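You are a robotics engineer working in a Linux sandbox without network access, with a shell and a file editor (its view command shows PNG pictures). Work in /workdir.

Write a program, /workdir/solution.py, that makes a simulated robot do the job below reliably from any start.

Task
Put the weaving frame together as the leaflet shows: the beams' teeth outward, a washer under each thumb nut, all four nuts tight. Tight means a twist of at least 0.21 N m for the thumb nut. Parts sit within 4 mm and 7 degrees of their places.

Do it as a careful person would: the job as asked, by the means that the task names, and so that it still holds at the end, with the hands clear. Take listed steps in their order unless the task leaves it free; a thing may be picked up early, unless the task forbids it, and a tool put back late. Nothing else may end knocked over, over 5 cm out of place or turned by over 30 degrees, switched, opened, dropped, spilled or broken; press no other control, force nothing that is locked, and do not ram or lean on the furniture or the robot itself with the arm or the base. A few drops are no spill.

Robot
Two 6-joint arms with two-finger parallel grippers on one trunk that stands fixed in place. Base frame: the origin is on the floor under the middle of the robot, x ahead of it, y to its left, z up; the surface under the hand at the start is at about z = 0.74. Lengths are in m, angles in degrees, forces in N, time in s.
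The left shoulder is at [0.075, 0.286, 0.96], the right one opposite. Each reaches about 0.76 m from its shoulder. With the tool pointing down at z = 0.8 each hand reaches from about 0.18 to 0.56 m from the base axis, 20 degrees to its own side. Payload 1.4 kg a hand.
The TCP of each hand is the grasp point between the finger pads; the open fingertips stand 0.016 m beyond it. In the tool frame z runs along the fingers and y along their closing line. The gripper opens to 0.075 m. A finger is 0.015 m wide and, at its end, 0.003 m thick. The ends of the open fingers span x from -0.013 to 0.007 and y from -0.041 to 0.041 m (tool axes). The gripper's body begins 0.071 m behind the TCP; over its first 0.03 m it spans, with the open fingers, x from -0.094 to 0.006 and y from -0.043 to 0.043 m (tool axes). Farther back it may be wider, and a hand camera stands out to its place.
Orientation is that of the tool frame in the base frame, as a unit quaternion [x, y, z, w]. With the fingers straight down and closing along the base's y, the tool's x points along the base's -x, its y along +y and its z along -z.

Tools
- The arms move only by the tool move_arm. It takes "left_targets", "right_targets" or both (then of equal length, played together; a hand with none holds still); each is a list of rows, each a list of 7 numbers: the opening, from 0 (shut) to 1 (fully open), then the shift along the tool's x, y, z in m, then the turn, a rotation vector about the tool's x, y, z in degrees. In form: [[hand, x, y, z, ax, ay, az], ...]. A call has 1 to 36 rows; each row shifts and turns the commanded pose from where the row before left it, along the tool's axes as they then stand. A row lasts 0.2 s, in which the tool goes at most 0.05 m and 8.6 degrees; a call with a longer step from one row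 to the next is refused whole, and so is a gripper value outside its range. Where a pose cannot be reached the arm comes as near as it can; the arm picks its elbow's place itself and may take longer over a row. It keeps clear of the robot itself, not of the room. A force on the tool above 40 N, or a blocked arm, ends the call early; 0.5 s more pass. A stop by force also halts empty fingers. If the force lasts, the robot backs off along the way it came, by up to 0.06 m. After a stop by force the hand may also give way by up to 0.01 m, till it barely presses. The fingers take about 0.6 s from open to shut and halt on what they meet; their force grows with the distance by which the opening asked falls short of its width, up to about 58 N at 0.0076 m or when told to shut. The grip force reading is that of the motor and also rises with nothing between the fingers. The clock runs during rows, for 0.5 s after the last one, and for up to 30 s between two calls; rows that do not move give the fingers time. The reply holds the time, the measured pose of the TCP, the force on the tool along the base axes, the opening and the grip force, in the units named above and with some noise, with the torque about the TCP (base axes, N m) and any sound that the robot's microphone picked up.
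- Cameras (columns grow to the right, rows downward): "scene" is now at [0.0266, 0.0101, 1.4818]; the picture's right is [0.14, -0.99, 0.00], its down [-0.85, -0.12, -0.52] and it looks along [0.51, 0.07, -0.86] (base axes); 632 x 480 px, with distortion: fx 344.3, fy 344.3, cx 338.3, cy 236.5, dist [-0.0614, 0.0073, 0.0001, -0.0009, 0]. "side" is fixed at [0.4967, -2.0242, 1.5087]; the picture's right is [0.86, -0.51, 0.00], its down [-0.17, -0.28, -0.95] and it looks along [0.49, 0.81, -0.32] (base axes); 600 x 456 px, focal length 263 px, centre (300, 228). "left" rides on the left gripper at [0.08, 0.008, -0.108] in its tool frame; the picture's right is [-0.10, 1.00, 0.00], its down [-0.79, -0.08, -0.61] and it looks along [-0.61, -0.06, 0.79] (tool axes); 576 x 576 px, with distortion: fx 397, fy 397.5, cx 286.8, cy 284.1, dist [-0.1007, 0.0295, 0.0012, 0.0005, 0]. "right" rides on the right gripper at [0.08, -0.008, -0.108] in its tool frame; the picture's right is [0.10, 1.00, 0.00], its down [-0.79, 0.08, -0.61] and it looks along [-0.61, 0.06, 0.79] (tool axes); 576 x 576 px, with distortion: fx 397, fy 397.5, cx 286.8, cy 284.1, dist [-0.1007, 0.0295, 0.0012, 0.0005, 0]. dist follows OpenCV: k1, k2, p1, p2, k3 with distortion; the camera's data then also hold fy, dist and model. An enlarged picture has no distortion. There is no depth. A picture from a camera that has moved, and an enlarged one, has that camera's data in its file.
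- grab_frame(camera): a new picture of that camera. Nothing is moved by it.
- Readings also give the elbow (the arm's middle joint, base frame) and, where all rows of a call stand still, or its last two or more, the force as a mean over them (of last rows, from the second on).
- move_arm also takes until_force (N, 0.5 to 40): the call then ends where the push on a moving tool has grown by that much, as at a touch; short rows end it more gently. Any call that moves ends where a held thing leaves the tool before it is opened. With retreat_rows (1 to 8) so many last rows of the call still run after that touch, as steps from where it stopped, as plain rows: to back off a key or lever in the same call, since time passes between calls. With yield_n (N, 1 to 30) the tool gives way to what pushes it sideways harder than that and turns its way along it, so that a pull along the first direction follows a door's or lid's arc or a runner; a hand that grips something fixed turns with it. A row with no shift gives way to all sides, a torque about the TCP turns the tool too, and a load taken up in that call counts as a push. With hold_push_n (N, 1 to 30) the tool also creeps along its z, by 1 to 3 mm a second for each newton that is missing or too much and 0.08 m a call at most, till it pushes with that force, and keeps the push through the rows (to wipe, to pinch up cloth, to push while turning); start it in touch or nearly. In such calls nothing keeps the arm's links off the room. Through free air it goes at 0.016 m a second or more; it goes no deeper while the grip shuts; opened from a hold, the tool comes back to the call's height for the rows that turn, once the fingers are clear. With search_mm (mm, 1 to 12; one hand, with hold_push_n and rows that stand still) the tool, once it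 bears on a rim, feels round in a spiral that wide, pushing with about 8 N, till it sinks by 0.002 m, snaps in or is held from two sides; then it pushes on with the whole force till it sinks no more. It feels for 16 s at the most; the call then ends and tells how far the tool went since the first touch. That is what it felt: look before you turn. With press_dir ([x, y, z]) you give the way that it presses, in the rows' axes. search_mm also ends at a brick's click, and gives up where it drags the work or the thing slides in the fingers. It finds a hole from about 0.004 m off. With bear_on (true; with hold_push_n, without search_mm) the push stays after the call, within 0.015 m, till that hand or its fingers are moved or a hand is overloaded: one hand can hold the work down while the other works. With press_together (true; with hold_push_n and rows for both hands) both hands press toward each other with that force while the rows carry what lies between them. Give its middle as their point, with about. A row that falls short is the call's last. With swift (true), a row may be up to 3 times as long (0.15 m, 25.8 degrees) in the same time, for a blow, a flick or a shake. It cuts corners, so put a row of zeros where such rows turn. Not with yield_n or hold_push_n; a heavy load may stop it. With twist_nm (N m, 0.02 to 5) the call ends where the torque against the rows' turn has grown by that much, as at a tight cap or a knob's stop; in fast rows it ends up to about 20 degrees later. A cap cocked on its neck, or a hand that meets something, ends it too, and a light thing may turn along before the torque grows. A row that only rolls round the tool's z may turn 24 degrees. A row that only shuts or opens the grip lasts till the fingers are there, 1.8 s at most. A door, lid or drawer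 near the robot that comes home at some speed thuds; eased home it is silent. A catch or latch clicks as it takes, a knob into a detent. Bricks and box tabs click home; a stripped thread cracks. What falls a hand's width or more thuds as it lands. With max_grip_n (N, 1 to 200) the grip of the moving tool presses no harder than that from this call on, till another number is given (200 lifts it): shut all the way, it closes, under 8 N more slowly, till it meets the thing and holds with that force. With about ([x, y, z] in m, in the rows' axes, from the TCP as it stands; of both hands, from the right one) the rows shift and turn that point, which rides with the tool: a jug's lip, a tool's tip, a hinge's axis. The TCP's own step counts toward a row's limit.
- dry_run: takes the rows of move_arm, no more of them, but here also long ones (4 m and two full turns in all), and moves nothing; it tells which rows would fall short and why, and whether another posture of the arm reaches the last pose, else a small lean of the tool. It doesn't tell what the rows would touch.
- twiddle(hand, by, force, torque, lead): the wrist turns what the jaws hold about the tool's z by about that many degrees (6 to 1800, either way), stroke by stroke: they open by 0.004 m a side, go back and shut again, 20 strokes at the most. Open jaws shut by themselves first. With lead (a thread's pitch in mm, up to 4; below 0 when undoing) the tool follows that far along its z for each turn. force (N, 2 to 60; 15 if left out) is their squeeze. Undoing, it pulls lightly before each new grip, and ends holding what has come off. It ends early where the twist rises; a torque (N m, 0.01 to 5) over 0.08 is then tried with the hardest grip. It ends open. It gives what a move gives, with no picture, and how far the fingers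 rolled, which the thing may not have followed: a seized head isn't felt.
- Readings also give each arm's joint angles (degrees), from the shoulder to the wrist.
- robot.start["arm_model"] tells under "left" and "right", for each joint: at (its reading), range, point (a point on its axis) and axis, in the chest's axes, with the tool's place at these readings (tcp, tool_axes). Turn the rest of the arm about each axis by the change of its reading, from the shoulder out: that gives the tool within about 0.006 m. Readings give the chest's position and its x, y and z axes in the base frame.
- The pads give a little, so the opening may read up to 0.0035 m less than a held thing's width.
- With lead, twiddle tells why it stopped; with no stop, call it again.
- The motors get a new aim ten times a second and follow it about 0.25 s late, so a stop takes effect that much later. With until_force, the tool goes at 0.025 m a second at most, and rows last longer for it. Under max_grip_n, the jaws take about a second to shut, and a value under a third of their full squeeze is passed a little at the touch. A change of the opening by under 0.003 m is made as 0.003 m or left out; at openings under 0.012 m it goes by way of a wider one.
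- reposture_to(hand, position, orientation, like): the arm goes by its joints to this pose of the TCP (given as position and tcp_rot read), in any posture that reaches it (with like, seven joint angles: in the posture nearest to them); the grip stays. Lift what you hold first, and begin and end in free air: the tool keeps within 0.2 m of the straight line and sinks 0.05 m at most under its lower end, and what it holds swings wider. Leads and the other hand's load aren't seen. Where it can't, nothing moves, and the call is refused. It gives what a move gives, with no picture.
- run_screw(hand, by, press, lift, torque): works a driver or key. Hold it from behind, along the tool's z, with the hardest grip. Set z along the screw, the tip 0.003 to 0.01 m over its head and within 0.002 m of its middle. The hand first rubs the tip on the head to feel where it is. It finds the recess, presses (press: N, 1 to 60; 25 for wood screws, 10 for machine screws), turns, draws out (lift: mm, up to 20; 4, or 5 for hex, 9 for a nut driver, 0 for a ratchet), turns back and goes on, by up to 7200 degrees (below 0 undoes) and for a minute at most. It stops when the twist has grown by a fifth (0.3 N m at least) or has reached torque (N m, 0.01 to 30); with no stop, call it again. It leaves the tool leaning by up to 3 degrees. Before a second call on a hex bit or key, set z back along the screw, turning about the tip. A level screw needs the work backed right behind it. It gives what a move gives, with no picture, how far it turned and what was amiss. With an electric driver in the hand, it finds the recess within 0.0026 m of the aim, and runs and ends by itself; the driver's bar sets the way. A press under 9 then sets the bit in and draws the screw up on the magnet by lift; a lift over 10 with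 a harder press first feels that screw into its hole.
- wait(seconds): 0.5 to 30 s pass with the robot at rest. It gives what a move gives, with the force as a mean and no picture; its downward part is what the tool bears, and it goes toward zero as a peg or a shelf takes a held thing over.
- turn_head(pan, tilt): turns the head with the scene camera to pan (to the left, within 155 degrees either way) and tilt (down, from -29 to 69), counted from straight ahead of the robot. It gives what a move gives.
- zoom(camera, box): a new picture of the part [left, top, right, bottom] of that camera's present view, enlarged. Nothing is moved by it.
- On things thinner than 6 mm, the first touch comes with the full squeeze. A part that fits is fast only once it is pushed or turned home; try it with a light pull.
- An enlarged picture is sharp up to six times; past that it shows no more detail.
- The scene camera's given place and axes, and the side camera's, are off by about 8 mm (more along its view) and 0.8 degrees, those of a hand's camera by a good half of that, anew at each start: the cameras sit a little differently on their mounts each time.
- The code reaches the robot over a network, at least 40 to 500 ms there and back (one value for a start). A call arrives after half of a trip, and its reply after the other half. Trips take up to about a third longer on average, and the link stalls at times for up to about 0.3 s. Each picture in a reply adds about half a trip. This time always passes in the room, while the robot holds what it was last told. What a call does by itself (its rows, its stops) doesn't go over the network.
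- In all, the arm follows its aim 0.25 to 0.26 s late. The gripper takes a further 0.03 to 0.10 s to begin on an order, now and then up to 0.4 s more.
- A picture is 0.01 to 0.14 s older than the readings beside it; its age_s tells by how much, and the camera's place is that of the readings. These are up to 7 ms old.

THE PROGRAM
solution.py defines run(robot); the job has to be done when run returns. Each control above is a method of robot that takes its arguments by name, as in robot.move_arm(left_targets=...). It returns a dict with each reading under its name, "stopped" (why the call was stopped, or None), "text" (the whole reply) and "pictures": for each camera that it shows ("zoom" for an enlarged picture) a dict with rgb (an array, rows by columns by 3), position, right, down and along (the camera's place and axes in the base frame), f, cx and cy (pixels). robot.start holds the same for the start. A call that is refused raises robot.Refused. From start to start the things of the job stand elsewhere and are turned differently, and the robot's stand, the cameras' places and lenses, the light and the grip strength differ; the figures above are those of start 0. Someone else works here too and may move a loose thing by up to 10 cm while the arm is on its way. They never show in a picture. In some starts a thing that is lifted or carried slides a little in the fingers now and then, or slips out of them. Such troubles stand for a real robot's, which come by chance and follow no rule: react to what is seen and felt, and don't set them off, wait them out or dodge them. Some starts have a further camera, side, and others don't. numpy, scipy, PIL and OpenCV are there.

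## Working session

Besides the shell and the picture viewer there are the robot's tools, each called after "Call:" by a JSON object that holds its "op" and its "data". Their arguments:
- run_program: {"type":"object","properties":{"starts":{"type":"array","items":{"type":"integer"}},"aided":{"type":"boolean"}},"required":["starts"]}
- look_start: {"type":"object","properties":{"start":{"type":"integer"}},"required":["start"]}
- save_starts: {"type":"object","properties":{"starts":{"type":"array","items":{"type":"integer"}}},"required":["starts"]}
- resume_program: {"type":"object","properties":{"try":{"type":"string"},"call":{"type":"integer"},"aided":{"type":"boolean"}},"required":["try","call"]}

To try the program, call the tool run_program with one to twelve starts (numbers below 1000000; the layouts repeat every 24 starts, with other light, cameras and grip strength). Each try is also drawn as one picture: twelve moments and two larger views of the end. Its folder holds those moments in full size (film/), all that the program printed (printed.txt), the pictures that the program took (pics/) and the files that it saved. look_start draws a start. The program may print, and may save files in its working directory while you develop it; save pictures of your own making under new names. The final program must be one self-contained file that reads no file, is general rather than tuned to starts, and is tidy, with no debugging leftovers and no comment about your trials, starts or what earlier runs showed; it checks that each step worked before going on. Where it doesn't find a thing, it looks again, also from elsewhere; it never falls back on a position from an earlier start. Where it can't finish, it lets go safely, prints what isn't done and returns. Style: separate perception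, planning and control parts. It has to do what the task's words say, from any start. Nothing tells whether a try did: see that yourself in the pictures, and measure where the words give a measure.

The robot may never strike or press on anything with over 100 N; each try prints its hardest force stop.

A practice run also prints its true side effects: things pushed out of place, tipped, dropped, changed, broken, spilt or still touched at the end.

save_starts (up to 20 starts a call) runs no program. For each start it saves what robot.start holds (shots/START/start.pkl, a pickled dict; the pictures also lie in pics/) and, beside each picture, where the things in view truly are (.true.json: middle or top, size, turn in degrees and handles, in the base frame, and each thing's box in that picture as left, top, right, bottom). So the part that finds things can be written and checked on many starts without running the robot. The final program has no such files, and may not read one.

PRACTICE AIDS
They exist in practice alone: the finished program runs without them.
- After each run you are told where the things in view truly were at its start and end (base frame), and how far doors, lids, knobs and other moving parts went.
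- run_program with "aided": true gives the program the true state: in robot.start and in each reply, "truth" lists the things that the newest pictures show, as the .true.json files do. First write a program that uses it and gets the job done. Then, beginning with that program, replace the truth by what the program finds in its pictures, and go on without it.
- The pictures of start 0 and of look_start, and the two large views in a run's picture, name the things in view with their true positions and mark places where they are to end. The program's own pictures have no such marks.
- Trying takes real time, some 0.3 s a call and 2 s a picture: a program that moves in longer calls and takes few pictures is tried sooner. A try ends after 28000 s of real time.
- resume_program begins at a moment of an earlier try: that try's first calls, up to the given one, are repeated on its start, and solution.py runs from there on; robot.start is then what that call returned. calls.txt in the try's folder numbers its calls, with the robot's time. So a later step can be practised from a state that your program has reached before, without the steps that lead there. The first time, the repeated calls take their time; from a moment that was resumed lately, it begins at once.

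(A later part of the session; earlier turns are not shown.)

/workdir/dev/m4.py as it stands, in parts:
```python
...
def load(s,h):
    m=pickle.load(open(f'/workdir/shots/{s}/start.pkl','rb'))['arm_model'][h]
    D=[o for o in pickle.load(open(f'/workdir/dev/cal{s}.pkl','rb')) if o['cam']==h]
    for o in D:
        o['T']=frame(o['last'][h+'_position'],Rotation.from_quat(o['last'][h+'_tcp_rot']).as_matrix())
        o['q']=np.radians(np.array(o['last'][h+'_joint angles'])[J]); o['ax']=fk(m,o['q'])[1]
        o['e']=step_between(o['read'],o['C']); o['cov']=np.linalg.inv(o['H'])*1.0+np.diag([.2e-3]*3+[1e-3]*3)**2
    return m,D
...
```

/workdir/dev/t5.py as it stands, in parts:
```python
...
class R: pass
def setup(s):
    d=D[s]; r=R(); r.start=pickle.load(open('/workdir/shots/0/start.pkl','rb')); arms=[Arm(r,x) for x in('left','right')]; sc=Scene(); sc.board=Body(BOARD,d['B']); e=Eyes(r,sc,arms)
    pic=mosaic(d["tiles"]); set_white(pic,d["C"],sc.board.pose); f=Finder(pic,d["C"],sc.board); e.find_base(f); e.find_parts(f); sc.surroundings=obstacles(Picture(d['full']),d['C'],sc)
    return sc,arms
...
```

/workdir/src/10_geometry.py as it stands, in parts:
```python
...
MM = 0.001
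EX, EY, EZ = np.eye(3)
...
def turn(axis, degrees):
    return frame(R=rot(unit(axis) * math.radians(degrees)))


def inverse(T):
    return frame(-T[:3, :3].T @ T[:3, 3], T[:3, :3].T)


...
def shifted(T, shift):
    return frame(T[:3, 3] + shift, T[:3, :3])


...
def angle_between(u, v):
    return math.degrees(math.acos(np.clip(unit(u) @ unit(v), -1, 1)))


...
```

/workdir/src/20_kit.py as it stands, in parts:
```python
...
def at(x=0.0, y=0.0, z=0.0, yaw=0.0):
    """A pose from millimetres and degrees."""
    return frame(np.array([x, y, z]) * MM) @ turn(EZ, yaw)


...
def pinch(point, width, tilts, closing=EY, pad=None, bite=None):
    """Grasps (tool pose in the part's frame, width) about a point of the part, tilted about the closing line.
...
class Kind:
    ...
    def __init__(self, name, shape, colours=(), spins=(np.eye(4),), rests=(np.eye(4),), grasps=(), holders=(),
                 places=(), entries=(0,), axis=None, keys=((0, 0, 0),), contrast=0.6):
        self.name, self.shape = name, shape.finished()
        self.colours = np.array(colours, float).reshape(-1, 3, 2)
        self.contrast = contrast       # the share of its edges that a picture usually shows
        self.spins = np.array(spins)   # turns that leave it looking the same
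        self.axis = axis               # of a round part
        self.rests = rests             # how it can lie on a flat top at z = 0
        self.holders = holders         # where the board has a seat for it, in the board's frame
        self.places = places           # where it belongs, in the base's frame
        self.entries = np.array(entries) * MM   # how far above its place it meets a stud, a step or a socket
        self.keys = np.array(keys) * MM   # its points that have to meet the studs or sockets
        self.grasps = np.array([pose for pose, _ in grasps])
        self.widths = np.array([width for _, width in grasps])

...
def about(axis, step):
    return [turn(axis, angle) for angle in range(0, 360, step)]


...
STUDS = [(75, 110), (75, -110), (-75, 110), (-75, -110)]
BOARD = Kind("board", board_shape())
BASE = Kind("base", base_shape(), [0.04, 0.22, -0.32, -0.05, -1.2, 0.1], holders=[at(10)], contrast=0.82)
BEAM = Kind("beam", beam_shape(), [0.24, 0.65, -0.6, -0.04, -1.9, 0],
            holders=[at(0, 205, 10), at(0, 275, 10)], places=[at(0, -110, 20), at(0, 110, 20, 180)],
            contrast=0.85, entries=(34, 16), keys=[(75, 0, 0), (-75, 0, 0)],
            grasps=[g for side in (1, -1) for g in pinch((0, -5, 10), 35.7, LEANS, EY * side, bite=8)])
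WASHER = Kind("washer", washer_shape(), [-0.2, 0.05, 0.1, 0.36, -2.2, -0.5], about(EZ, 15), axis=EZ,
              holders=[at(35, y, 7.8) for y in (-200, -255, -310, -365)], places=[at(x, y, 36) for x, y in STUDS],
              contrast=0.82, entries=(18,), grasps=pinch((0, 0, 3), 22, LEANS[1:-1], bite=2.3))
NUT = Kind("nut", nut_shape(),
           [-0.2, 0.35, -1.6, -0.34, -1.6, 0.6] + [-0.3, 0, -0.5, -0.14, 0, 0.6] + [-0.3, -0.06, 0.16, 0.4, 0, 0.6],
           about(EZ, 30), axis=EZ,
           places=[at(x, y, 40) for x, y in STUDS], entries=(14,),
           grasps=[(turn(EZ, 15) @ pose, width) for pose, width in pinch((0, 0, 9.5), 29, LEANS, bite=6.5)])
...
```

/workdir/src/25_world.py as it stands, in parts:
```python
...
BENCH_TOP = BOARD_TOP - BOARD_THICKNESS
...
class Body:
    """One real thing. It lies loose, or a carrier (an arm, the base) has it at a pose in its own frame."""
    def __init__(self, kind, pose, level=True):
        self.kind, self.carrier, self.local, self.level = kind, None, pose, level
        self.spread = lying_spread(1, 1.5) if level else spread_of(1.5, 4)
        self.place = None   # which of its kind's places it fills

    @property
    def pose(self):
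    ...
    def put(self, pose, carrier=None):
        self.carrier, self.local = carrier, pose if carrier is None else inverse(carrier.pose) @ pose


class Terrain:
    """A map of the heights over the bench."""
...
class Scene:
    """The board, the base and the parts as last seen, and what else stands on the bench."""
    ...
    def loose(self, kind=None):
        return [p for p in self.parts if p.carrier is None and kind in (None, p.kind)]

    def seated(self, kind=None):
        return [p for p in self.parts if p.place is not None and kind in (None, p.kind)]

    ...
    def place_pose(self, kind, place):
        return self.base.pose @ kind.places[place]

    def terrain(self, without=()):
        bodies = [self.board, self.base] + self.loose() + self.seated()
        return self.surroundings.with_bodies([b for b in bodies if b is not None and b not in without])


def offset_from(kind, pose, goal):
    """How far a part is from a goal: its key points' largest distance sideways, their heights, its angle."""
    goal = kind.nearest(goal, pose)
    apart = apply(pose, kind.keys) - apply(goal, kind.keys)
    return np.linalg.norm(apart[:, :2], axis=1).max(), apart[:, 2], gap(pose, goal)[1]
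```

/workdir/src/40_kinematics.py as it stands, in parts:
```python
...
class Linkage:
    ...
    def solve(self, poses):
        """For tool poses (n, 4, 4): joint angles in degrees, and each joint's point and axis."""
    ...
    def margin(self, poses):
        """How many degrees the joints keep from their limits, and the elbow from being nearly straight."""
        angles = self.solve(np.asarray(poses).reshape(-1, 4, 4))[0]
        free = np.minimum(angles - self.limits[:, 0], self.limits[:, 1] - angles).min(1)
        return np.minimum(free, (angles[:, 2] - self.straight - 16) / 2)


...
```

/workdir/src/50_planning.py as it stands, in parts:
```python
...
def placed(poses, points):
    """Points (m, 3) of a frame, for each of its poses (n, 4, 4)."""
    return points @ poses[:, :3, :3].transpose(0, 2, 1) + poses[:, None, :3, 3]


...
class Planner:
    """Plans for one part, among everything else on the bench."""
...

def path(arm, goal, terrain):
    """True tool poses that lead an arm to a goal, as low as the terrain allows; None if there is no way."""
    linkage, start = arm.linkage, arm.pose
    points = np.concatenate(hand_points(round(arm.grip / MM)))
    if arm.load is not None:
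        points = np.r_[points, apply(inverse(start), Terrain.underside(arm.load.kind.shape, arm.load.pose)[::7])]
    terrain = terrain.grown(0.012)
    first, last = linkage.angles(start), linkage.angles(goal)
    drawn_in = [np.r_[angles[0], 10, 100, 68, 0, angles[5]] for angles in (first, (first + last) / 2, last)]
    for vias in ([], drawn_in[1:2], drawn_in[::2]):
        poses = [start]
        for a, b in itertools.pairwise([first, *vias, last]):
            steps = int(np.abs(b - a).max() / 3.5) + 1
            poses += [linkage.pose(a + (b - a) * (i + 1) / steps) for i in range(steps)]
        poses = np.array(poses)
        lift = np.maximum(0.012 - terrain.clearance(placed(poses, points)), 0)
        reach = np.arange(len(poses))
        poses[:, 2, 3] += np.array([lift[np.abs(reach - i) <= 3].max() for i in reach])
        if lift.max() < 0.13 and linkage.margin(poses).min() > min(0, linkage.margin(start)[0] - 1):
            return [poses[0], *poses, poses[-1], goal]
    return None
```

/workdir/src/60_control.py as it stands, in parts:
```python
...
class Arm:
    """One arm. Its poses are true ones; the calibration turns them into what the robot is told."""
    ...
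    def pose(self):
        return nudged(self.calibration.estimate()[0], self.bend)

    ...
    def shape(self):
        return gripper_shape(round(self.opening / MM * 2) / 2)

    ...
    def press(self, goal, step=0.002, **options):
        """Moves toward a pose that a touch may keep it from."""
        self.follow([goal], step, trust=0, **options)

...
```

```bash
cd /workdir; cat src/60_control.py src/65_handling.py; cat dev/debug.py dev/main1.py dev/build.sh dev/L dev/x4.py dev/replay.py
```

```text
# ======================================================================================
# Control: the arms
# ======================================================================================
FULL_OPENING = 0.075


class Arm:
    """One arm. Its poses are true ones; the calibration turns them into what the robot is told."""

    def __init__(self, robot, side):
        self.robot, self.side, start = robot, side, robot.start
        self.linkage = Linkage(start["arm_model"][side], np.array(start["chest position"], float))
        self.calibration = Calibration(self.linkage)
        self.grip = FULL_OPENING   # the opening that is asked for
        self.load = self.view = None
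        self.note(start)
        self.aim = self.reading    # the reading that the present command gives on average
        self.lens = Picture(start["pictures"][side])
        self.mount = inverse(self.reading) @ self.lens.read_pose

    def note(self, reply):
        position, quaternion = reply[f"{self.side}_position"], reply[f"{self.side}_tcp_rot"]
        self.reading = frame(position, Rotation.from_quat(quaternion).as_matrix())
        self.opening, self.stopped = reply[f"{self.side}_opening"], reply["stopped"]
        self.calibration.follow(self.reading)
        self.bend = np.zeros(6)   # by which a touch is seen to hold the tool off its calibrated pose

    @property
    def pose(self):
        return nudged(self.calibration.estimate()[0], self.bend)

    @property
    def shape(self):
        return gripper_shape(round(self.opening / MM * 2) / 2)

    def send(self, rows, **options):
        for first in range(0, len(rows), 36):
            self.note(self.robot.move_arm(**{f"{self.side}_targets": rows[first:first + 36]}, **options))
            if self.stopped:
                return

    def follow(self, poses, step=0.03, degrees=7.5, trust=0.55, **options):
        """Moves through true poses, in rows no longer than the given step and turn.

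        The joints come to rest a little off at random, so only a share of a miss is trusted to recur.
        """
        rows, last = [], self.aim
        for reading in self.calibration.readings_for(poses):
            distance, angle = gap(last, reading)
            count = int(max(distance / step, angle / degrees)) + 1
            for a, b in itertools.pairwise(between(last, reading, i / count) for i in range(count + 1)):
                change = inverse(a) @ b
                turning = np.degrees(rot_vector(change[:3, :3]))
                rows.append([self.grip / FULL_OPENING, *change[:3, 3].tolist(), *turning.tolist()])
            last = reading
        self.send(rows, **options)
        self.aim = between(last, self.reading, 1 if self.stopped else trust)

    def glide(self, goal, within=None, step=0.012, **options):
        """Moves straight to a pose; with `within`, it then corrects itself until the readings are that near."""
        self.follow([goal], step, **options)
        for _ in range(0 if within is None or self.stopped else 6):
            distance, angle = gap(self.pose, goal)
            if distance < within and angle < 0.6:
                break
            self.follow([goal], trust=0.35)

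    def press(self, goal, step=0.002, **options):
        """Moves toward a pose that a touch may keep it from."""
        self.follow([goal], step, trust=0, **options)

    def travel(self, goal, terrain):
        poses = path(self, goal, terrain)
        if poses is None:
            raise Setback(f"the {self.side} hand has no free way")
        self.follow(poses, trust=0.8)
        if self.stopped or gap(self.pose, goal)[0] > 0.015:
            raise Setback(f"the {self.side} hand did not get there ({self.stopped})")

    def set_grip(self, opening, force=None):
        self.grip = min(opening, FULL_OPENING)
        options = {} if force is None else {"max_grip_n": force}
        self.send([[self.grip / FULL_OPENING, 0, 0, 0, 0, 0, 0]] * (1 if force is None else 2), **options)
# ======================================================================================
# Control: taking, setting down and seating parts
# ======================================================================================
class Hands:
    """Carries out moves, checking each stage by eye."""
    GRIP = 45   # N

    def __init__(self, scene, arms, eyes):
        self.scene, self.arms, self.eyes = scene, arms, eyes

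    def park(self, arm):
        """Swings an arm out to its side, clear of the other arm and of the scene camera's view."""
        side = 1 if arm.side == "left" else -1
        goal = frame((0.12, 0.51 * side, 1.0), turn(EZ, 60 * side)[:3, :3] @ DOWN)
        if gap(arm.pose, goal)[0] > 0.04:
            arm.travel(goal, self.scene.terrain())

    def bring(self, arm, goal):
        """Takes one arm to a pose, with the other one out of its way."""
        for other in self.arms:
            if other is not arm:
                self.park(other)
        arm.travel(goal, self.scene.terrain())

    def calibrate(self, arm):
        """Finds where an arm's camera sits and how the arm errs, from a few views of the board."""
        side = 1 if arm.side == "left" else -1
        views = ((-70, 200, 130, 0, 0), (-60, 110, 110, 25, -30), (-20, 250, 115, 15, 35), (-90, 170, 100, -10, -50),
                 (-30, 160, 105, 30, 0))   # x, y, z (mm, board frame), lean and yaw (degrees)
        for attempt in range(3):
            shots = []
            for x, y, z, lean, yaw in views:
                spot = apply(self.scene.board.pose, np.array([x - 15 * attempt, y * side, z]) * MM)
                bearing = heading(spot - arm.linkage.swivel)
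                lean += 25 * (np.linalg.norm((spot - arm.linkage.swivel)[:2]) > 0.42 and lean < 15)
                axes = turn(EZ, bearing) @ turn(EY, -lean) @ turn(EZ, yaw * side - bearing / 2)
                self.bring(arm, frame(spot, axes[:3, :3] @ DOWN))
                shots.append((arm.reading, Picture(self.eyes.picture(arm.side))))
            mount = finger_mount([picture for _, picture in shots], arm.mount)
            if mount is not None:
                arm.mount = mount
                for reading, picture in shots:
                    arm.calibration.follow(reading)
                    self.eyes.go_over(arm, picture)
                return
        raise Setback(f"the {arm.side} hand's fingertips do not show")

    def carry(self, move):
        if not self.take(move):
            return
        if move.place is None:
            self.set_down(move.arm, [move.stopover], move.width)
        else:
            self.seat(move.arm, move.place, move.width)

    def take(self, move):
        """Takes up a part; returns False if it turns out to lie so that the move has to be planned anew."""
        arm, part = move.arm, move.part
        planned = part.pose @ move.grasp
        out = way_out(planned)
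        top = apply(part.pose, part.kind.shape.corners)[:, 2].max()
        rise = max(top - apply(planned, hand_points(round(move.width / MM))[0])[:, 2].min(), 0) + 4 * MM
        arm.grip = min(move.width + 2 * SPARE, FULL_OPENING)
        self.bring(arm, shifted(planned, out * (rise + 0.025)))
        if self.eyes.look(arm, part) < (LIKELY if part.level else SURE):
            self.eyes.find_again(arm, part)
            part.local = part.kind.nearest(part.pose, planned @ inverse(move.grasp))
        distance, angle = gap(planned, part.pose @ move.grasp)
        if distance > 5 * MM or angle > 6:
            return False
        arm.glide(shifted(part.pose @ move.grasp, out * rise), 2 * MM)
        if self.eyes.look(arm, part) < LIKELY:
            raise Setback(f"the {part.kind.name} has gone from under the hand")
        for _ in range(4):
            arm.glide(part.pose @ move.grasp, 0.9 * MM, 0.006)
            self.eyes.look(arm, part)
            if gap(arm.pose, part.pose @ move.grasp)[0] < (1.1 if part.kind is WASHER else 1.8) * MM:
                break
        before = inverse(arm.pose) @ part.pose
        arm.set_grip(0, self.GRIP)
        if not -4.5 * MM < arm.opening - move.width < 2.5 * MM:
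            raise Setback(f"the fingers did not close on the {part.kind.name} as they should")
        squared = turned_about(before, np.zeros(3), aligning((before @ move.grasp)[:3, 1], EY))
        part.carrier, part.local = arm, shifted(squared, -EY * (squared @ move.grasp)[1, 3])
        part.spread, part.place, arm.load = spread_of(0.5 if part.level else 1.5, 1.5 if part.level else 4), None, part
        arm.glide(shifted(arm.pose, out * (part.kind.entries[0] + 8 * MM)), step=0.008)
        self.check_load(arm)
        return True

    def check_load(self, arm, pressing=False):
        """Looks at the part in a hand and at what is under it."""
        part = arm.load
        if arm.opening < 0.6 * part.kind.widths.min() or self.eyes.look(arm, part, pressing) < LIKELY:
            raise Setback(f"the {part.kind.name} is not in the fingers as it was")

    def hover(self, arm, goals, width, height):
        """Brings a held part over the best of some goals; returns the pose that it is to take there."""
        goal = Planner(self.scene, self.arms, arm.load).setting_down(arm, goals, width)
        if goal is None:
            raise Setback(f"the {arm.load.kind.name} cannot be set down as it is held")
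        self.bring(arm, shifted(goal, EZ * height) @ inverse(arm.load.local))
        self.check_load(arm)
        return goal

    def set_down(self, arm, stopovers, width):
        part = arm.load
        goal = self.hover(arm, stopovers, width, 0.02)
        arm.glide(shifted(goal, EZ * 4 * MM) @ inverse(part.local))
        self.check_load(arm)
        arm.press(shifted(goal, -EZ * 0.5 * MM) @ inverse(part.local))
        self.let_go(arm, width)
        part.put(goal)
        part.level, part.spread = True, lying_spread(1.5, 3)
        self.withdraw(arm, part)

    def let_go(self, arm, width):
        part = arm.load
        part.put(part.pose)
        arm.load = None
        arm.set_grip(width + 2 * SPARE)

    def withdraw(self, arm, part):
        """Lifts the open fingers off a part; returns the part's mark as it is seen then."""
        top = apply(part.pose, part.kind.shape.corners)[:, 2].max()
        rise = max(top - apply(arm.pose, hand_points(round(arm.opening / MM))[0])[:, 2].min(), 0) + 0.012
        arm.glide(shifted(arm.pose, way_out(arm.pose) * rise), step=0.01)
        return self.eyes.look(arm, part)

    def enter(self, arm, local, entry):
        """Lowers a held part past the height at which it can catch on something; `local` is its place on the base."""
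        base, part = self.scene.base, arm.load
        kind = part.kind

        def tool_at(height, aim):
            return shifted(base.pose @ local, EZ * height + aim) @ inverse(part.local)

        for aim in np.array([(0, 0, 0)] * 3 + [(1, 0, 0), (-1, 0, 0), (0, 1, 0), (0, -1, 0)] * 2) * 0.7 * MM:
            for _ in range(4):
                arm.glide(tool_at(entry + 3 * MM, aim), step=0.006)
                self.check_load(arm)
                sideways, _, angle = offset_from(kind, part.pose, shifted(base.pose @ local, aim))
                if sideways < 0.8 * MM and angle < 1.5:
                    break
            arm.press(tool_at(entry - 5 * MM, aim), 0.001)
            self.check_load(arm, pressing=True)
            if offset_from(kind, part.pose, base.pose @ local)[1].max() < entry - 2.5 * MM:
                return
        raise Setback(f"the {kind.name} does not go on")

    def seat(self, arm, place, width):
        """Lowers a held part onto its studs or into its socket."""
        scene, part = self.scene, arm.load
        kind = part.kind
        local = inverse(scene.base.pose) @ self.hover(arm, [scene.place_pose(kind, place)], width, kind.entries[0] + 0.02)
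        for entry in kind.entries:
            self.enter(arm, local, entry)
        arm.press(scene.base.pose @ local @ inverse(part.local), 0.003)
        self.check_load(arm, pressing=True)
        self.let_go(arm, width)
        part.put(scene.base.pose @ local, scene.base)
        part.place, part.level, part.spread = place, False, spread_of(1.5, 2)
        mark = self.withdraw(arm, part)
        sideways, heights, angle = offset_from(kind, part.pose, scene.place_pose(kind, place))
        if mark < LIKELY or sideways > 2.5 * MM or np.abs(heights).max() > 2.5 * MM or angle > 5:
            part.put(part.pose)
            part.place = None
            raise Setback(f"the {kind.name} does not sit in its place")
        part.local = at(*part.local[:2, 3] / MM, local[2, 3] / MM, heading(part.local[:3, 0]))


# ---- development only ----
import time as _time, pickle as _pickle, sys as _sys, traceback as _tb
np.set_printoptions(linewidth=200,suppress=True,precision=1)
_N=[0]; _T0=_time.time(); _ROBOT=[None]; _CALLS=[0]
_LOG=open('log.txt','w'); _REC=None if globals().get('REPLAY') else open('record.pkl','wb')
def log(*a): print(f'[{_CALLS[0]}]',*a,file=_LOG,flush=True)
def _record(n,k,r):
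    if _REC is None: return
    if isinstance(r,dict): r=dict(r,pictures={c:dict(p,rgb=cv2.imencode('.png',np.asarray(p['rgb'],np.uint8),[cv2.IMWRITE_PNG_COMPRESSION,1])[1]) for c,p in (r.get('pictures') or {}).items()})
    _pickle.dump((n,k,r),_REC); _REC.flush()
class _P(_pickle.Pickler):
    def persistent_id(s,o):
        if isinstance(o,Proxy): return 'robot'
        if isinstance(o,Kind): return o.name.upper()
        if isinstance(o,type) and globals().get(o.__name__) is o: return o.__name__
class _PL(_P):
    def persistent_id(s,o):
        if isinstance(o,np.ndarray) and o.nbytes>500000: return 'None'
        return _P.persistent_id(s,o)
class _U(_pickle.Unpickler):
    def persistent_load(s,i): return _ROBOT[0] if i=='robot' else None if i=='None' else globals()[i]
def snapshot(o):
    if _REC is None: return
    for a in o.arms: a.view=None
    with open(f'snap{_CALLS[0]:04d}.pkl','wb') as f: _P(f).dump((_N[0],o))
def restore(path):
    _N[0],o=_U(open(path,'rb')).load(); _CALLS[0]=int(path[-8:-4]); return o
_NAMES={'toothed warp beam':'beam','heddle block':'block','grooved heddle bar':'bar','weaving comb':'comb','thick washer':'washer','thumb nut':'nut','frame base':'base','weaving frame board':'board'}
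class Proxy:
    def __init__(s,r): s._r=r; s.start=r.start; s.Refused=r.Refused; s.last=None; _ROBOT[0]=s; _record('start',{},r.start)
    def __getattr__(s,n):
        f=getattr(s._r,n)
        def g(**k):
            try: r=f(**k)
            except s.Refused as e:
                log('REFUSED',n,e); _record(n,k,str(e)); raise
            _CALLS[0]+=1; s.last=r; _record(n,k,r)
            if r.get('stopped'): log('STOP',n,r['stopped'])
            for l in r.get('text','').split('\n'):
                if any(w in l for w in('sound','heard','thud','click','crack')): log('SOUND',l)
            return r
        return g
_go=Eyes.go_over
def _go2(self,arm,picture,focus=None,pressing=False):
    t=_time.time(); pre=arm.calibration.estimate()[0]; fp=None if focus is None else focus.local
    m=None; _LAST[:]=0,0
    if _REC is not None:
        with open(f'look{_N[0]+1:03d}.pkl','wb') as f: _PL(f).dump((self,arm,picture,focus,pressing,cv2.imencode('.png',picture.rgb,[cv2.IMWRITE_PNG_COMPRESSION,1])[1]))
    try:
        m=_go(self,arm,picture,focus,pressing); return m
    finally:
        st=step_between(pre,arm.pose); _N[0]+=1; txt=''
        if focus is not None:
            d=step_between(fp,focus.local); txt=f'm {m if m is None else round(m,2)} d {np.linalg.norm(d[:3])*1000:.1f}/{np.degrees(np.linalg.norm(d[3:])):.1f}'
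            if focus.carrier is not None and focus.kind.places:
                pl=min(range(len(focus.kind.places)),key=lambda i:np.linalg.norm(self.scene.place_pose(focus.kind,i)[:3,3]-focus.pose[:3,3]))
                g=focus.kind.nearest(self.scene.place_pose(focus.kind,pl),focus.pose); e=step_between(g,focus.pose)
                if np.linalg.norm(e[:2])<.01: txt+=f' P {e[:3]*1000} {np.degrees(np.linalg.norm(e[3:])):.1f}'
        log(f'{arm.side[0]}{_N[0]}{"z"*int(picture.focal[0]>500)} {_LAST[0]:.2f}/{_LAST[1]:.0f} t {np.linalg.norm(st[:3])*1000:.1f}/{np.degrees(np.linalg.norm(st[3:])):.1f}',txt)
        C=arm.pose@arm.mount; Ci=inverse(C); sc=self.scene
        bodies=[sc.board,sc.base]+sc.parts; scen=[(b.kind.shape,Ci@b.pose,-1e-4) for b in bodies]+[(arm.shape,inverse(arm.mount),.8e-3)]
        im=picture.rgb.copy()
        for b,(s_,T,_) in zip(bodies,scen):
            if picture.may_show(s_,T):
                for p in Trace(picture,s_,T,scen,5).pixels: cv2.circle(im,tuple(np.round(p*16).astype(int).tolist()),12,(0,255,0) if b is focus else (255,0,255),-1,cv2.LINE_AA,4)
        for p in picture.project(apply(inverse(arm.mount),np.concatenate([s.corners for s in arm.shape.solids[:2]]))): cv2.circle(im,tuple(np.round(p*16).astype(int).tolist()),24,(0,255,255),-1,cv2.LINE_AA,4)
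        cv2.imwrite(f'look{_N[0]:03d}.jpg',im[...,::-1])
Eyes.go_over=_go2
_LAST=[0,0]; _run=Fit.run
def _run2(self,s):
    r=_run(self,s)
    if len(self.things)>1 and self.viewer.support>_LAST[0]: _LAST[:]=self.viewer.support,self.viewer.count
    return r
Fit.run=_run2
_carry=Hands.carry
def _carry2(self,m):
    snapshot(self); T=m.part.pose@m.grasp
    log('MOVE',m.arm.side,m.part.kind.name,'from',m.part.middle*1000,'cost %.1f'%m.cost,'lean %.0f'%angle_between(T[:3,2],-EZ),'w',m.width,'to',m.place if m.stopover is None else (m.stopover[:3,3]*1000,round(heading(m.stopover[:3,0])),round(angle_between(m.stopover[:3,2],EZ))),f't={_time.time()-_T0:.0f}')
    return _carry(self,m)
Hands.carry=_carry2
_survey=Eyes.survey
def _survey2(self):
    t=_time.time(); _survey(self)
    log('SURVEY %.0fs'%(_time.time()-t),'base',self.scene.base.pose[:2,3]*1000,'; '.join(f"{p.kind.name}{'' if p.level else '~'} {np.round(p.middle*1000).astype(int)}" for p in self.scene.loose()))
    h=self.scene.terrain().heights; cv2.imwrite('terrain.png',np.clip((h[::-1,::-1]-.73)*2000,0,255).astype(np.uint8))
Eyes.survey=_survey2
def _begin(robot):
    robot=Proxy(robot)
    if robot.start['time_s']>0:
        path=open('/workdir/dev/resume.txt').read().strip(); h=restore(path); open('first.txt','w').write(str(_CALLS[0])); return h
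    scene=Scene(); arms=[Arm(robot,s) for s in('left','right')]; eyes=Eyes(robot,scene,arms); hands=Hands(scene,arms,eyes)
    for a in arms: hands.park(a)
    eyes.find_board(); eyes.survey()
    for a in arms: hands.calibrate(a); log(a.side,'mount',a.mount[:3,3]*1000,np.degrees(a.calibration.values[:18]))
    return hands
def run(robot):
    hands=_begin(robot); scene,arms=hands.scene,hands.arms
    for kind in (BEAM,WASHER):
        for i in range(12):
            if not scene.vacant(kind): break
            m=next_move(scene,arms,kind)
            if m is None: log('no move'); return
            hands.carry(m)
    snapshot(hands); print('done',_CALLS[0])
#!/bin/bash
# build.sh [extra dev files]: joins src/*.py (and dev files) into solution.py
cd /workdir; python3 - "$@" <<'P'
import glob,sys
parts=[open(f).read().strip('\n') for f in sorted(glob.glob('src/*.py'))+sys.argv[1:]]
open('solution.py','w').write('\n\n\n'.join(parts)+'\n')
compile(open('solution.py').read(),'solution.py','exec')
P
#!/bin/bash
# L [from-line] [run]: the newest run's log, squeezed
d=$(ls -d /workdir/runs/${2:-}* | tail -1); tail -n ${1:-+14} $d/log.txt | sed 's/  */ /g; s/\[ /[/g; s/ \]/]/g' | cut -c1-200
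def run(robot):
    robot=Proxy(robot)
    def mv(rows,**k): return robot.move_arm(right_targets=rows,**k)
    def tr():
        t=robot.grab_frame(camera='right')['truth']; b=[x for x in t if x['name']=='frame base'][0]; n=max([x for x in t if x['name']=='thumb nut'],key=lambda x:x['centre'][2]); return f"base {b['yaw']:.1f} nut {n['centre'][2]:.4f} {n['yaw']:.0f}",b['yaw']
    for k in range(6):
        out=[]
        for i in range(9):
            r=mv([[0,0,0,0,0,0,5]]*2); out.append(r['right_wrist_torque'][2])
            if out[-1]>.12:
                s,y=tr(); log('   ',i,out[-1],s,r['right_contact_force'],r['right_opening'],r['right_joint angles'][6])
                if abs(y+90)>12 or out[-1]>.6: return
        log(k,out,tr()[0]); mv([[.55,0,0,0,0,0,0]]); mv([[.55,0,0,0,0,0,-15]]*6); mv([[0,0,0,0,0,0,0]]*2,max_grip_n=200)
# usage: exec; replay(run, upto=None) feeds a run's recorded replies to the present code (cwd /tmp/rp)
import glob,pickle,sys,os,time
REPLAY=True
os.makedirs('/tmp/rp',exist_ok=True); os.chdir('/tmp/rp')
for _f in glob.glob('look*'): os.remove(_f)
exec(open('/workdir/dev/lib.py').read())
exec(compile(open('/workdir/dev/debug.py').read(),'/workdir/dev/debug.py','exec'))
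class End(BaseException): pass
def rundir(run): return glob.glob(f'/workdir/runs/{run}*')[0]
def records(run):
    f=open(rundir(run)+'/record.pkl','rb'); out=[]
    while True:
        try: out.append(pickle.load(f))
        except EOFError: return out
def thaw(r): return dict(r,pictures={c:dict(p,rgb=cv2.imdecode(p['rgb'],1)) for c,p in r['pictures'].items()})
class Replay:
    class Refused(Exception): pass
    def __init__(s,run,skip=0,upto=10**9):
        s.rec=records(run); s.start=thaw(s.rec[0][2]); s.i=0; s.upto=upto; s.arms=[]; s.moved=None
        try: first=int(open(rundir(run)+'/first.txt').read())
        except OSError: first=0
        while skip>first: s.i+=1; skip-=isinstance(s.rec[s.i][2],dict)
    def __getattr__(s,n):
        def g(**k):
            s.i+=1
            if n=='move_arm' and s.i<len(s.rec) and s.rec[s.i][0]!=n: s.i-=1; _CALLS[0]-=1; return thaw(s.moved)
            if n=='grab_frame':
                while s.i<len(s.rec) and s.rec[s.i][0]=='move_arm':
                    s.moved=s.rec[s.i][2]; s.i+=1; _CALLS[0]+=1
                    for a in s.arms: a.note(s.moved)
            if s.i<len(s.rec) and s.rec[s.i][0]=='move_arm': s.moved=s.rec[s.i][2]
            if s.i>=len(s.rec) or _CALLS[0]>=s.upto: raise End('end of record')
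            m,_,r=s.rec[s.i]
            if m!=n: raise End(f'diverged at {_CALLS[0]+1}: {n} vs {m}')
            if isinstance(r,str): raise s.Refused(r)
            return thaw(r)
        return g
def at_snap(run,call,upto=10**9):
    r=Replay(run,call,upto); Proxy(r); h=restore(f'{rundir(run)}/snap{call:04d}.pkl'); r.arms=h.arms; return h
def at_look(run,n):
    eyes,arm,pic,focus,pressing,png=_U(open(f'{rundir(run)}/look{n:03d}.pkl','rb')).load()
    pic.rgb=cv2.imdecode(png,1); pic.smooth=cv2.GaussianBlur(pic.rgb.astype(np.float32),(0,0),0.7); eyes.scene.surroundings=Terrain(); _N[0]=n-1
    return eyes,arm,pic,focus,pressing
```

View /workdir/start0/pics/000_scene.png

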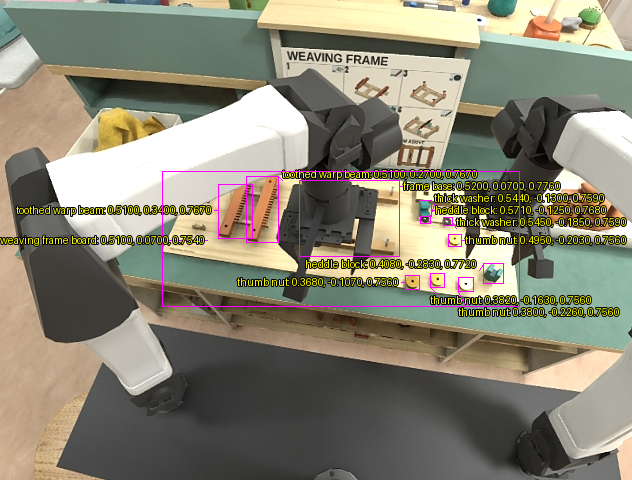

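```bash
cd /workdir; ls dev runs; cat dev/t5.py dev/x2.py dev/x3.py dev/lib.py; cat dev/calls.py dev/crop.py
```

```text
dev:
L
__pycache__
ba.py
bp.py
build.sh
c1.py
cal11.pkl
cal2.pkl
cal5.pkl
cal9.pkl
calls.py
crop.py
debug.py
f1.py
f2.py
k0.py
lib.py
m1.pkl
m1.py
m2.pkl
m2.py
m3.py
m4.py
m5.py
m6.py
m7.py
m8.py
main1.py
meas.py
mos.py
plot.py
relook.py
replay.py
rerun.py
resnap.py
resume.txt
s1.py
sheet.py
surveys.pkl
t1.py
t2.py
t3.py
t4.py
t5.py
x1.py
x2.py
x3.py
x4.py

runs:
002_start0
003_start0
004_start11
004_start2
005_start11
006_start11
006_start2
006_start5
006_start9
007_start11
008_start11
008_start2
009_start0
009_start1
009_start10
009_start26
009_start29
009_start3
009_start33
009_start35
009_start4
009_start6
009_start7
009_start8
010_start0
011_start0
012_start0
013_start0
014_start0
015_start0
016_start0
017_start0
018_start0
019_start0
020_start0
021_start0
022_start0
023_start0
exec(open('/workdir/dev/lib.py').read())
D=pickle.load(open('/workdir/dev/surveys.pkl','rb'))
class R: pass
def setup(s):
    d=D[s]; r=R(); r.start=pickle.load(open('/workdir/shots/0/start.pkl','rb')); arms=[Arm(r,x) for x in('left','right')]; sc=Scene(); sc.board=Body(BOARD,d['B']); e=Eyes(r,sc,arms)
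    pic=mosaic(d["tiles"]); set_white(pic,d["C"],sc.board.pose); f=Finder(pic,d["C"],sc.board); e.find_base(f); e.find_parts(f); sc.surroundings=obstacles(Picture(d['full']),d['C'],sc)
    return sc,arms
if __name__=='__main__':
  ims=[]
  for s in D:
    if any(a.isdigit() for a in sys.argv) and str(s) not in sys.argv: continue
    sc,arms=setup(s); h=sc.terrain().heights; ims.append(np.dstack([np.clip((h[::-1,::-1]-.73)*2000,0,255).astype(np.uint8)[130:700]]*3)); out=[]; t0=time.time()
    for k in STEPS:
        for i in range(14):
            if not sc.vacant(k): break
            m=next_move(sc,arms,k)
            if m is None: out.append(f'NO MOVE {k.name} {sc.vacant(k)}'); break
            p=m.part; lean=angle_between((p.pose@m.grasp)[:3,2],-EZ); out.append(f"{p.kind.name[:2]}{m.arm.side[0].upper()}{lean:.0f}>{'s' if m.place is None else m.place}({m.cost:.0f})")
            if m.place is None: p.put(m.stopover); p.level=True
            else: p.put(sc.place_pose(k,m.place),sc.base); p.place=m.place
    print(s,*out,f'{time.time()-t0:.0f}s')
  sheet(ims,'/workdir/pics/s.png',3,450)
def run(robot):
    hands=_begin(robot); scene,arms,eyes=hands.scene,hands.arms,hands.eyes; robot=eyes.robot
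    for p in scene.seated(): p.local=at(*p.local[:2,3]/MM,p.kind.places[p.place][2,3]/MM,heading(p.local[:3,0]))
    m=min([m for p in scene.loose(NUT) for m in [Planner(scene,arms,p).to_place([3])] if m],key=lambda m:m.cost); log(m.arm.side,m.cost,m.place)
    assert hands.take(m); arm,part=m.arm,m.part
    local=inverse(scene.base.pose)@hands.hover(arm,[scene.place_pose(NUT,3)],m.width,.034)
    def tool_at(h): return shifted(scene.base.pose@local,EZ*h)@inverse(part.local)
    for i in range(5):
        arm.glide(tool_at(.017),step=.006); hands.check_load(arm)
        if offset_from(NUT,part.pose,scene.base.pose@local)[0]<.0006: break
    arm.press(tool_at(.009),.001); hands.check_load(arm,True); snapshot(hands)
    for i in range(3):
        r=robot.twiddle(hand=arm.side,by=360,lead=1.5,force=15,torque=.05); arm.note(r); arm.aim=arm.reading; log(r['text']); arm.grip=arm.opening
        if i==0: part.put(part.pose); arm.load=None; part.level=False
        part.spread=spread_of((.3,.3,3),(1,1,20)); eyes.look(arm,part); log('nut',(inverse(scene.base.pose)@part.pose)[:3,3]*1000,heading(part.pose[:3,0]))
def run(robot):
    hands=_begin(robot); scene,arms,eyes=hands.scene,hands.arms,hands.eyes; robot=eyes.robot
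    arm=arms[1]; part=arm.load; base=scene.base
    def hh(): return (inverse(base.pose)@part.pose)[2,3]-.04
    def say(t): r=robot.last if 'right_position' in robot.last else say.r; say.r=r; log(t,'h %.1f'%(hh()*1000),'base',base.pose[:2,3]*1000,'%.1f'%heading(base.pose[:3,0]),r['right_contact_force'],r['right_wrist_torque'],r['right_opening'])
    for h in (7,4,2):
        arm.press(shifted(arm.pose,EZ*(h*MM-hh())),.001); say('press'); hands.check_load(arm,True); say('seen')
    mid=arm.pose; h=hh()
    axis=lambda: scene.place_pose(NUT,3)[:3,3]
    rel=inverse(frame(part.pose[:3,3]))@arm.pose
    def tool(a,h): return frame(axis()+EZ*h)@turn(EZ,-a)@rel
    a0=0
    for k in range(16):
        a=a0
        while a<45:
            arm.follow([tool(a+d,h-.001) for d in (7.5,15,22.5,30)],trust=0); a+=30; r=robot.last; log('  T',a,r['right_contact_force'],r['right_wrist_torque'])
        hands.check_load(arm,True); say(f'stroke {k}'); h=hh()
        if abs(heading(base.pose[:3,0]))>6: break
        hands.let_go(arm,.029); part.level=False; part.put(part.pose,base); part.place=3
        a0=-60; arm.follow([tool(x,h) for x in np.linspace(a,a0,16)]); eyes.look(arm,part); say('back'); h=hh(); arm.glide(tool(a0,h),.001)
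        arm.set_grip(0,45); part.put(part.pose,arm); arm.load=part; part.place=None; part.spread=spread_of(.5,2)
import glob,pickle,sys,time,json,os
sys.path.insert(0,'/workdir/dev')
for _f in sorted(glob.glob('/workdir/src/*.py')): exec(compile(open(_f).read(),_f,'exec'))
np.set_printoptions(linewidth=200,suppress=True,precision=2)
from sheet import sheet
NAMES={'toothed warp beam':BEAM,'heddle block':BLOCK,'grooved heddle bar':BAR,'weaving comb':COMB,'thick washer':WASHER,'thumb nut':NUT,'frame base':BASE,'weaving frame board':BOARD}
def true_pose(t):
    k=NAMES[t['name']]; T=frame(t['centre'])@turn(EZ,t['yaw']+90)
    return T@frame(-k.shape.centre)
def draw(pic,C,items,im=None,col=(255,0,255)):
    im=pic.rgb.copy() if im is None else im; Ci=inverse(C); sc=[(s,Ci@T,-1e-4) for s,T in items]
    for s,T,_ in sc:
        if pic.may_show(s,T):
            for p in Trace(pic,s,T,sc,4).pixels: cv2.circle(im,tuple(np.round(p*16).astype(int).tolist()),10,col,-1,cv2.LINE_AA,4)
    return im
# calls.py RUN FROM TO : readings of the recorded calls
import pickle,glob,sys,numpy as np,os
np.set_printoptions(linewidth=200,suppress=True,precision=1)
d=glob.glob(f'/workdir/runs/{sys.argv[1]}*')[0]; f=open(d+'/record.pkl','rb'); n=int(open(d+'/first.txt').read())-1 if os.path.exists(d+'/first.txt') else -1
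while True:
    try: name,k,r=pickle.load(f)
    except EOFError: break
    if not isinstance(r,dict): continue
    n+=1
    if int(sys.argv[2])<=n<=int(sys.argv[3]) and 'left_position' in r and name!='start':
        s='left' if 'left_targets' in k or k.get('hand')=='left' else 'right'; rows=np.array(k.get(s+'_targets',[[0]*7]))
        print(n,s[0],f"t{r['time_s']:.1f}",len(rows),rows[:,1:4].sum(0)*1000,rows[:,4:].sum(0),{a:b for a,b in k.items() if 'targets' not in a} or '','p',np.array(r[s+'_position'])*1000,'F',r[s+'_contact_force'],'T',r[s+'_wrist_torque'],'o',r[s+'_opening'],r[s+'_grip_force'],r['stopped'] or '')
        if len(sys.argv)>4: print(r['text'])
# crop.py RUN COLS HALF n1 n2 ... : the fingers' region of look pictures, enlarged
import sys,glob,cv2,numpy as np
d=glob.glob(f'/workdir/runs/{sys.argv[1]}*')[0] if sys.argv[1]!='rp' else '/tmp/rp'; cols=int(sys.argv[2]); h=int(sys.argv[3]); ims=[]; S=min(1200//cols,440)
for n in sys.argv[4:]:
    im=cv2.imread(f'{d}/look{int(n):03d}.jpg'); im=cv2.resize(im[max(245-h,0):245+h,max(288-h,0):288+h],(S,S),interpolation=cv2.INTER_CUBIC); cv2.putText(im,n,(2,14),0,.5,(0,0,255),1); ims.append(im)
while len(ims)%cols: ims.append(ims[0]*0)
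cv2.imwrite('/workdir/pics/s.png',np.vstack([np.hstack(ims[i:i+cols]) for i in range(0,len(ims),cols)]))
```

```bash
cd /workdir; python3 - <<'P'
import re
def sub(f,a,b,n=1):
    s=open(f).read(); assert s.count(a)>=1,(f,a); open(f,'w').write(s.replace(a,b) if n==0 else s.replace(a,b,n))
sub('src/20_kit.py',"places=(), entries=(0,), axis=None,","places=(), entries=(0,), thread=0, axis=None,")
sub('src/20_kit.py',"        self.keys = np","        self.thread = thread * MM               # how far it has to be screwed down\n        self.keys = np")
sub('src/20_kit.py',"for x, y in STUDS], entries=(14,),","for x, y in STUDS], entries=(14,), thread=6,")
sub('src/25_world.py',"        self.place = None   # which of its kind's places it fills\n","        self.place = None   # which of its kind's places it fills\n        self.tight = False\n")
sub('src/50_planning.py','''def path(arm, goal, terrain):
    """True tool poses that lead an arm to a goal, as low as the terrain allows; None if there is no way."""''','''def room_between(arm, tools, other, other_tools):
    """For each of an arm's tool poses, how far it stays from the other arm in all the poses of that one."""
    spheres = np.array([(0, 0, 0, 28), (-18, 0, -30, 38), (-45, 0, -82, 66), (40, 0, -108, 28), (82, 0, -113, 33),
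                        (-44, 0, -150, 52)]) * MM

    def centres(arm, tools):
        joints = arm.linkage.solve(tools)[1]
        forearm = [joints[:, 2] + (joints[:, 3] - joints[:, 2]) * share for share in (0, 0.33, 0.67, 1)]
        return np.concatenate([placed(tools, spheres[:, :3]), np.stack(forearm + [joints[:, 4]], 1)], 1)

    radii = np.r_[spheres[:, 3], [0.055] * 5]
    apart = np.linalg.norm(centres(arm, tools)[:, None, :, None] - centres(other, other_tools)[:, None], axis=-1)
    return (apart - radii - radii[:, None]).min((1, 2, 3))


class Turning:
    """How a nut is run down: one arm turns it in strokes, while the other one presses on the base."""
    SPOTS = [(x, y, 36) for x in (-45, 0, 45) for y in (-110, 110)] + [(x, y, 20) for x in (-75, 75) for y in (-65, 0, 70)]

    def __init__(self, scene, arms, nut):
        planner, stud = Planner(scene, arms, nut), scene.place_pose(NUT, nut.place)
        headings = np.array(about(EZ, 15))
        grasps = headings @ NUT.grasps[:, None]
        touches = headings[::2] @ np.array([pose for pose, _ in pinch((0, 0, 0), 0, (0, 15, 30, 42), bite=0.1)])[:, None]
        holds = np.concatenate([at(*spot) @ touches.reshape(-1, 4, 4) for spot in self.SPOTS])
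        levers = np.linalg.norm(holds[:, :2, 3] - NUT.places[nut.place][:2, 3], axis=1)
        self.cost = np.inf
        for arm, helper in (arms, arms[::-1]):
            tools, presses = stud @ grasps, scene.base.pose @ at(z=3) @ holds
            costs = planner.costs(arm, tools.reshape(-1, 4, 4), np.full(tools[..., 0, 0].size, NUT.widths[0]))
            holding = planner.costs(helper, presses, np.zeros(len(presses))) + (0.15 / levers) ** 2
            usable = np.flatnonzero(np.isfinite(holding) & (levers > 0.07))
            strokes = []
            for span, slowness in ((120, 0), (90, 0.5), (60, 1.5), (30, 5)):
                covered = (np.arange(len(headings))[:, None] - np.arange(span // 15 + 1)) % len(headings)
                worst = costs.reshape(tools.shape[:2])[:, covered].max(2) + slowness
                strokes += [(worst[lean, first], span, lean, covered[first]) for lean, first in np.argwhere(np.isfinite(worst))]
            for cost, span, lean, covered in sorted(strokes, key=lambda stroke: stroke[0])[:12 if len(usable) else 0]:
                room = room_between(helper, presses[usable], arm, tools[lean, covered])
                totals = cost + holding[usable] + np.where(room > 0.02, np.maximum(0.07 - room, 0) / 0.015, np.inf)
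                if totals.min() < self.cost:
                    self.cost, self.arm, self.helper, self.span = totals.min(), arm, helper, span
                    self.grasp, self.hold = grasps[lean, covered[0]], holds[usable[totals.argmin()]]


def path(arm, goal, terrain, other):
    """True tool poses that lead an arm to a goal, as low as the terrain allows; None if there is no way."""''')
sub('src/50_planning.py','''        if lift.max() < 0.13 and linkage.margin(poses).min() > min(0, linkage.margin(start)[0] - 1):
''','''        room = room_between(arm, poses, other, other.pose[None])
        if (lift.max() < 0.13 and linkage.margin(poses).min() > min(0, linkage.margin(start)[0] - 1)
                and room.min() > min(0.01, room[0] - 0.005)):
''')
sub('src/60_control.py',"    def travel(self, goal, terrain):\n        poses = path(self, goal, terrain)","    def travel(self, goal, terrain, other):\n        poses = path(self, goal, terrain, other)")
sub('src/65_handling.py','''    def park(self, arm):''','''    def other(self, arm):
        return self.arms[1 - self.arms.index(arm)]

    def travel(self, arm, goal):
        arm.travel(goal, self.scene.terrain(), self.other(arm))

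    def park(self, arm):''')
sub('src/65_handling.py',"            arm.travel(goal, self.scene.terrain())\n\n    def bring","            self.travel(arm, goal)\n\n    def bring")
sub('src/65_handling.py','''        for other in self.arms:
            if other is not arm:
                self.park(other)
        arm.travel(goal, self.scene.terrain())
''','''        self.park(self.other(arm))
        self.travel(arm, goal)
''')
sub('src/65_handling.py',"        arm.press(scene.base.pose @ local @ inverse(part.local), 0.003)","        local = shifted(local, EZ * kind.thread)\n        arm.press(scene.base.pose @ local @ inverse(part.local), 0.003)")
sub('src/65_handling.py',"offset_from(kind, part.pose, scene.place_pose(kind, place))\n        if mark","offset_from(kind, part.pose, scene.base.pose @ local)\n        if mark")
P
cat > dev/t6.py <<'P'
exec(open('/workdir/dev/t5.py').read().split("if __name__")[0])
import copy
for s in D:
    if any(a.isdigit() for a in sys.argv) and str(s) not in sys.argv: continue
    sc,arms=scene_of(s); out=[]; t0=time.time()
    for k in (BEAM,WASHER,NUT):
        for i,p in enumerate(sc.loose(k)): p.put(sc.place_pose(k,i),sc.base); p.place=i
    for n in sc.seated(NUT):
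        t=Turning(sc,arms,n)
        if np.isfinite(t.cost):
            T=sc.place_pose(NUT,n.place)@t.grasp; H=sc.base.pose@t.hold
            out.append(f"{n.place}:{t.arm.side[0]} {t.span} lean{angle_between(T[:3,2],-EZ):.0f} hold({t.hold[0,3]*1000:.0f},{t.hold[1,3]*1000:.0f}) l{angle_between(H[:3,2],-EZ):.0f} room{room_between(t.helper,H[None],t.arm,np.array([sc.place_pose(NUT,n.place)@turn(EZ,-a)@t.grasp for a in range(0,t.span+1,15)]))[0]*1000:.0f} c{t.cost:.1f}")
        else: out.append(f'{n.place}: NONE')
    print(s,np.round(sc.base.pose[:2,3],2),' | '.join(out),f'{time.time()-t0:.0f}s')
P
python3 - <<'P'
s=open('/workdir/dev/t5.py').read()
s=s.replace("if __name__=='__main__':",'''def scene_of(s):
    f=f'/workdir/dev/scenes/{s}.pkl'
    if not os.path.exists(f):
        sc,arms=setup(s); os.makedirs('/workdir/dev/scenes',exist_ok=True)
        pickle.dump((sc.board.pose,sc.base.pose,[(p.kind.name,p.pose,p.level) for p in sc.parts],sc.surroundings.heights.astype(np.float16)),open(f,'wb'))
    B,b,ps,h=pickle.load(open(f,'rb')); r=R(); r.start=pickle.load(open('/workdir/shots/0/start.pkl','rb')); arms=[Arm(r,x) for x in('left','right')]; sc=Scene()
    sc.board=Body(BOARD,B); sc.base=Body(BASE,b); sc.parts=[Body(globals()[n.upper()],T,l) for n,T,l in ps]; sc.surroundings=Terrain(np.where(h<.745,BENCH_TOP,h).astype(np.float32))
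    return sc,arms
if __name__=='__main__':''').replace("    sc,arms=setup(s); h=sc","    sc,arms=scene_of(s); h=sc")
open('/workdir/dev/t5.py','w').write(s)
P
time python3 dev/t6.py
```

```text
0 [0.52 0.07] 0:l 90 lean35 hold(-44,-111) l15 room70 c3.1 | 1:r 60 lean42 hold(-44,110) l0 room117 c4.2 | 2:l 120 lean10 hold(-44,-110) l15 room68 c1.0 | 3:r 120 lean10 hold(-44,110) l0 room74 c0.6 0s
1 [0.52 0.17] 0:l 60 lean28 hold(-47,-111) l30 room91 c4.1 | 1: NONE | 2:l 120 lean10 hold(-47,-111) l30 room65 c2.1 | 3:r 90 lean28 hold(-44,110) l0 room84 c2.0 0s
3 [0.52 0.12] 0:l 90 lean35 hold(-1,-112) l30 room67 c3.8 | 1:r 60 lean42 hold(-44,110) l0 room117 c5.4 | 2:l 120 lean10 hold(-2,-111) l30 room75 c1.7 | 3:r 120 lean20 hold(-44,110) l0 room75 c1.2 0s
4 [0.47 0.07] 0:l 90 lean20 hold(-44,-110) l0 room84 c1.4 | 1:r 90 lean35 hold(-44,110) l0 room100 c2.4 | 2:l 120 lean0 hold(1,-110) l15 room70 c0.7 | 3:r 120 lean0 hold(1,110) l0 room76 c0.4 0s
6 [0.52 0.12] 0:l 90 lean35 hold(-1,-112) l30 room67 c3.8 | 1:r 60 lean42 hold(-44,110) l0 room117 c5.4 | 2:l 120 lean10 hold(-1,-112) l30 room76 c1.7 | 3:r 120 lean20 hold(-44,110) l0 room75 c1.2 0s
7 [0.52 0.12] 0:l 90 lean35 hold(-1,-112) l30 room67 c3.8 | 1:r 60 lean42 hold(-44,110) l0 room117 c5.4 | 2:l 120 lean10 hold(-1,-112) l30 room77 c1.7 | 3:r 120 lean20 hold(-44,110) l0 room75 c1.2 0s
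8 [0.42 0.17] 0:l 120 lean10 hold(-44,-110) l15 room81 c0.8 | 1:r 90 lean42 hold(-44,110) l0 room117 c3.2 | 2:l 120 lean10 hold(-44,-110) l15 room68 c1.0 | 3:r 120 lean10 hold(1,110) l0 room92 c0.5 0s
10 [0.52 0.02] 0:l 90 lean42 hold(-44,-111) l15 room72 c3.4 | 1:r 90 lean42 hold(-44,110) l0 room82 c4.0 | 2:l 120 lean10 hold(-44,-110) l15 room68 c1.0 | 3:r 120 lean10 hold(1,110) l15 room82 c0.8 0s
26 [0.42 0.02] 0:l 120 lean20 hold(-44,-110) l0 room84 c0.9 | 1:r 120 lean20 hold(-44,110) l0 room84 c0.9 | 2:l 120 lean0 hold(1,-110) l0 room76 c0.4 | 3:r 120 lean0 hold(1,110) l0 room76 c0.4 1s
29 [0.47 0.17] 0:l 120 lean10 hold(-47,-111) l30 room76 c2.4 | 1:r 60 lean42 hold(-45,111) l0 room86 c5.0 | 2:l 120 lean10 hold(-1,-112) l30 room77 c1.7 | 3:r 120 lean20 hold(45,111) l0 room75 c0.9 0s
33 [0.52 0.07] 0:l 90 lean35 hold(-44,-111) l15 room70 c3.1 | 1:r 60 lean42 hold(-44,110) l0 room117 c4.2 | 2:l 120 lean10 hold(-44,-110) l15 room68 c1.0 | 3:r 120 lean10 hold(-44,110) l0 room74 c0.6 0s
35 [0.47 0.02] 0:l 90 lean28 hold(-44,-110) l0 room79 c1.9 | 1:r 90 lean28 hold(-44,110) l0 room99 c2.2 | 2:l 120 lean10 hold(-44,-110) l0 room74 c0.6 | 3:r 120 lean10 hold(-44,110) l0 room74 c0.6 1s
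real	0m38.834s
user	1m1.435s
sys	0m0.536s
```

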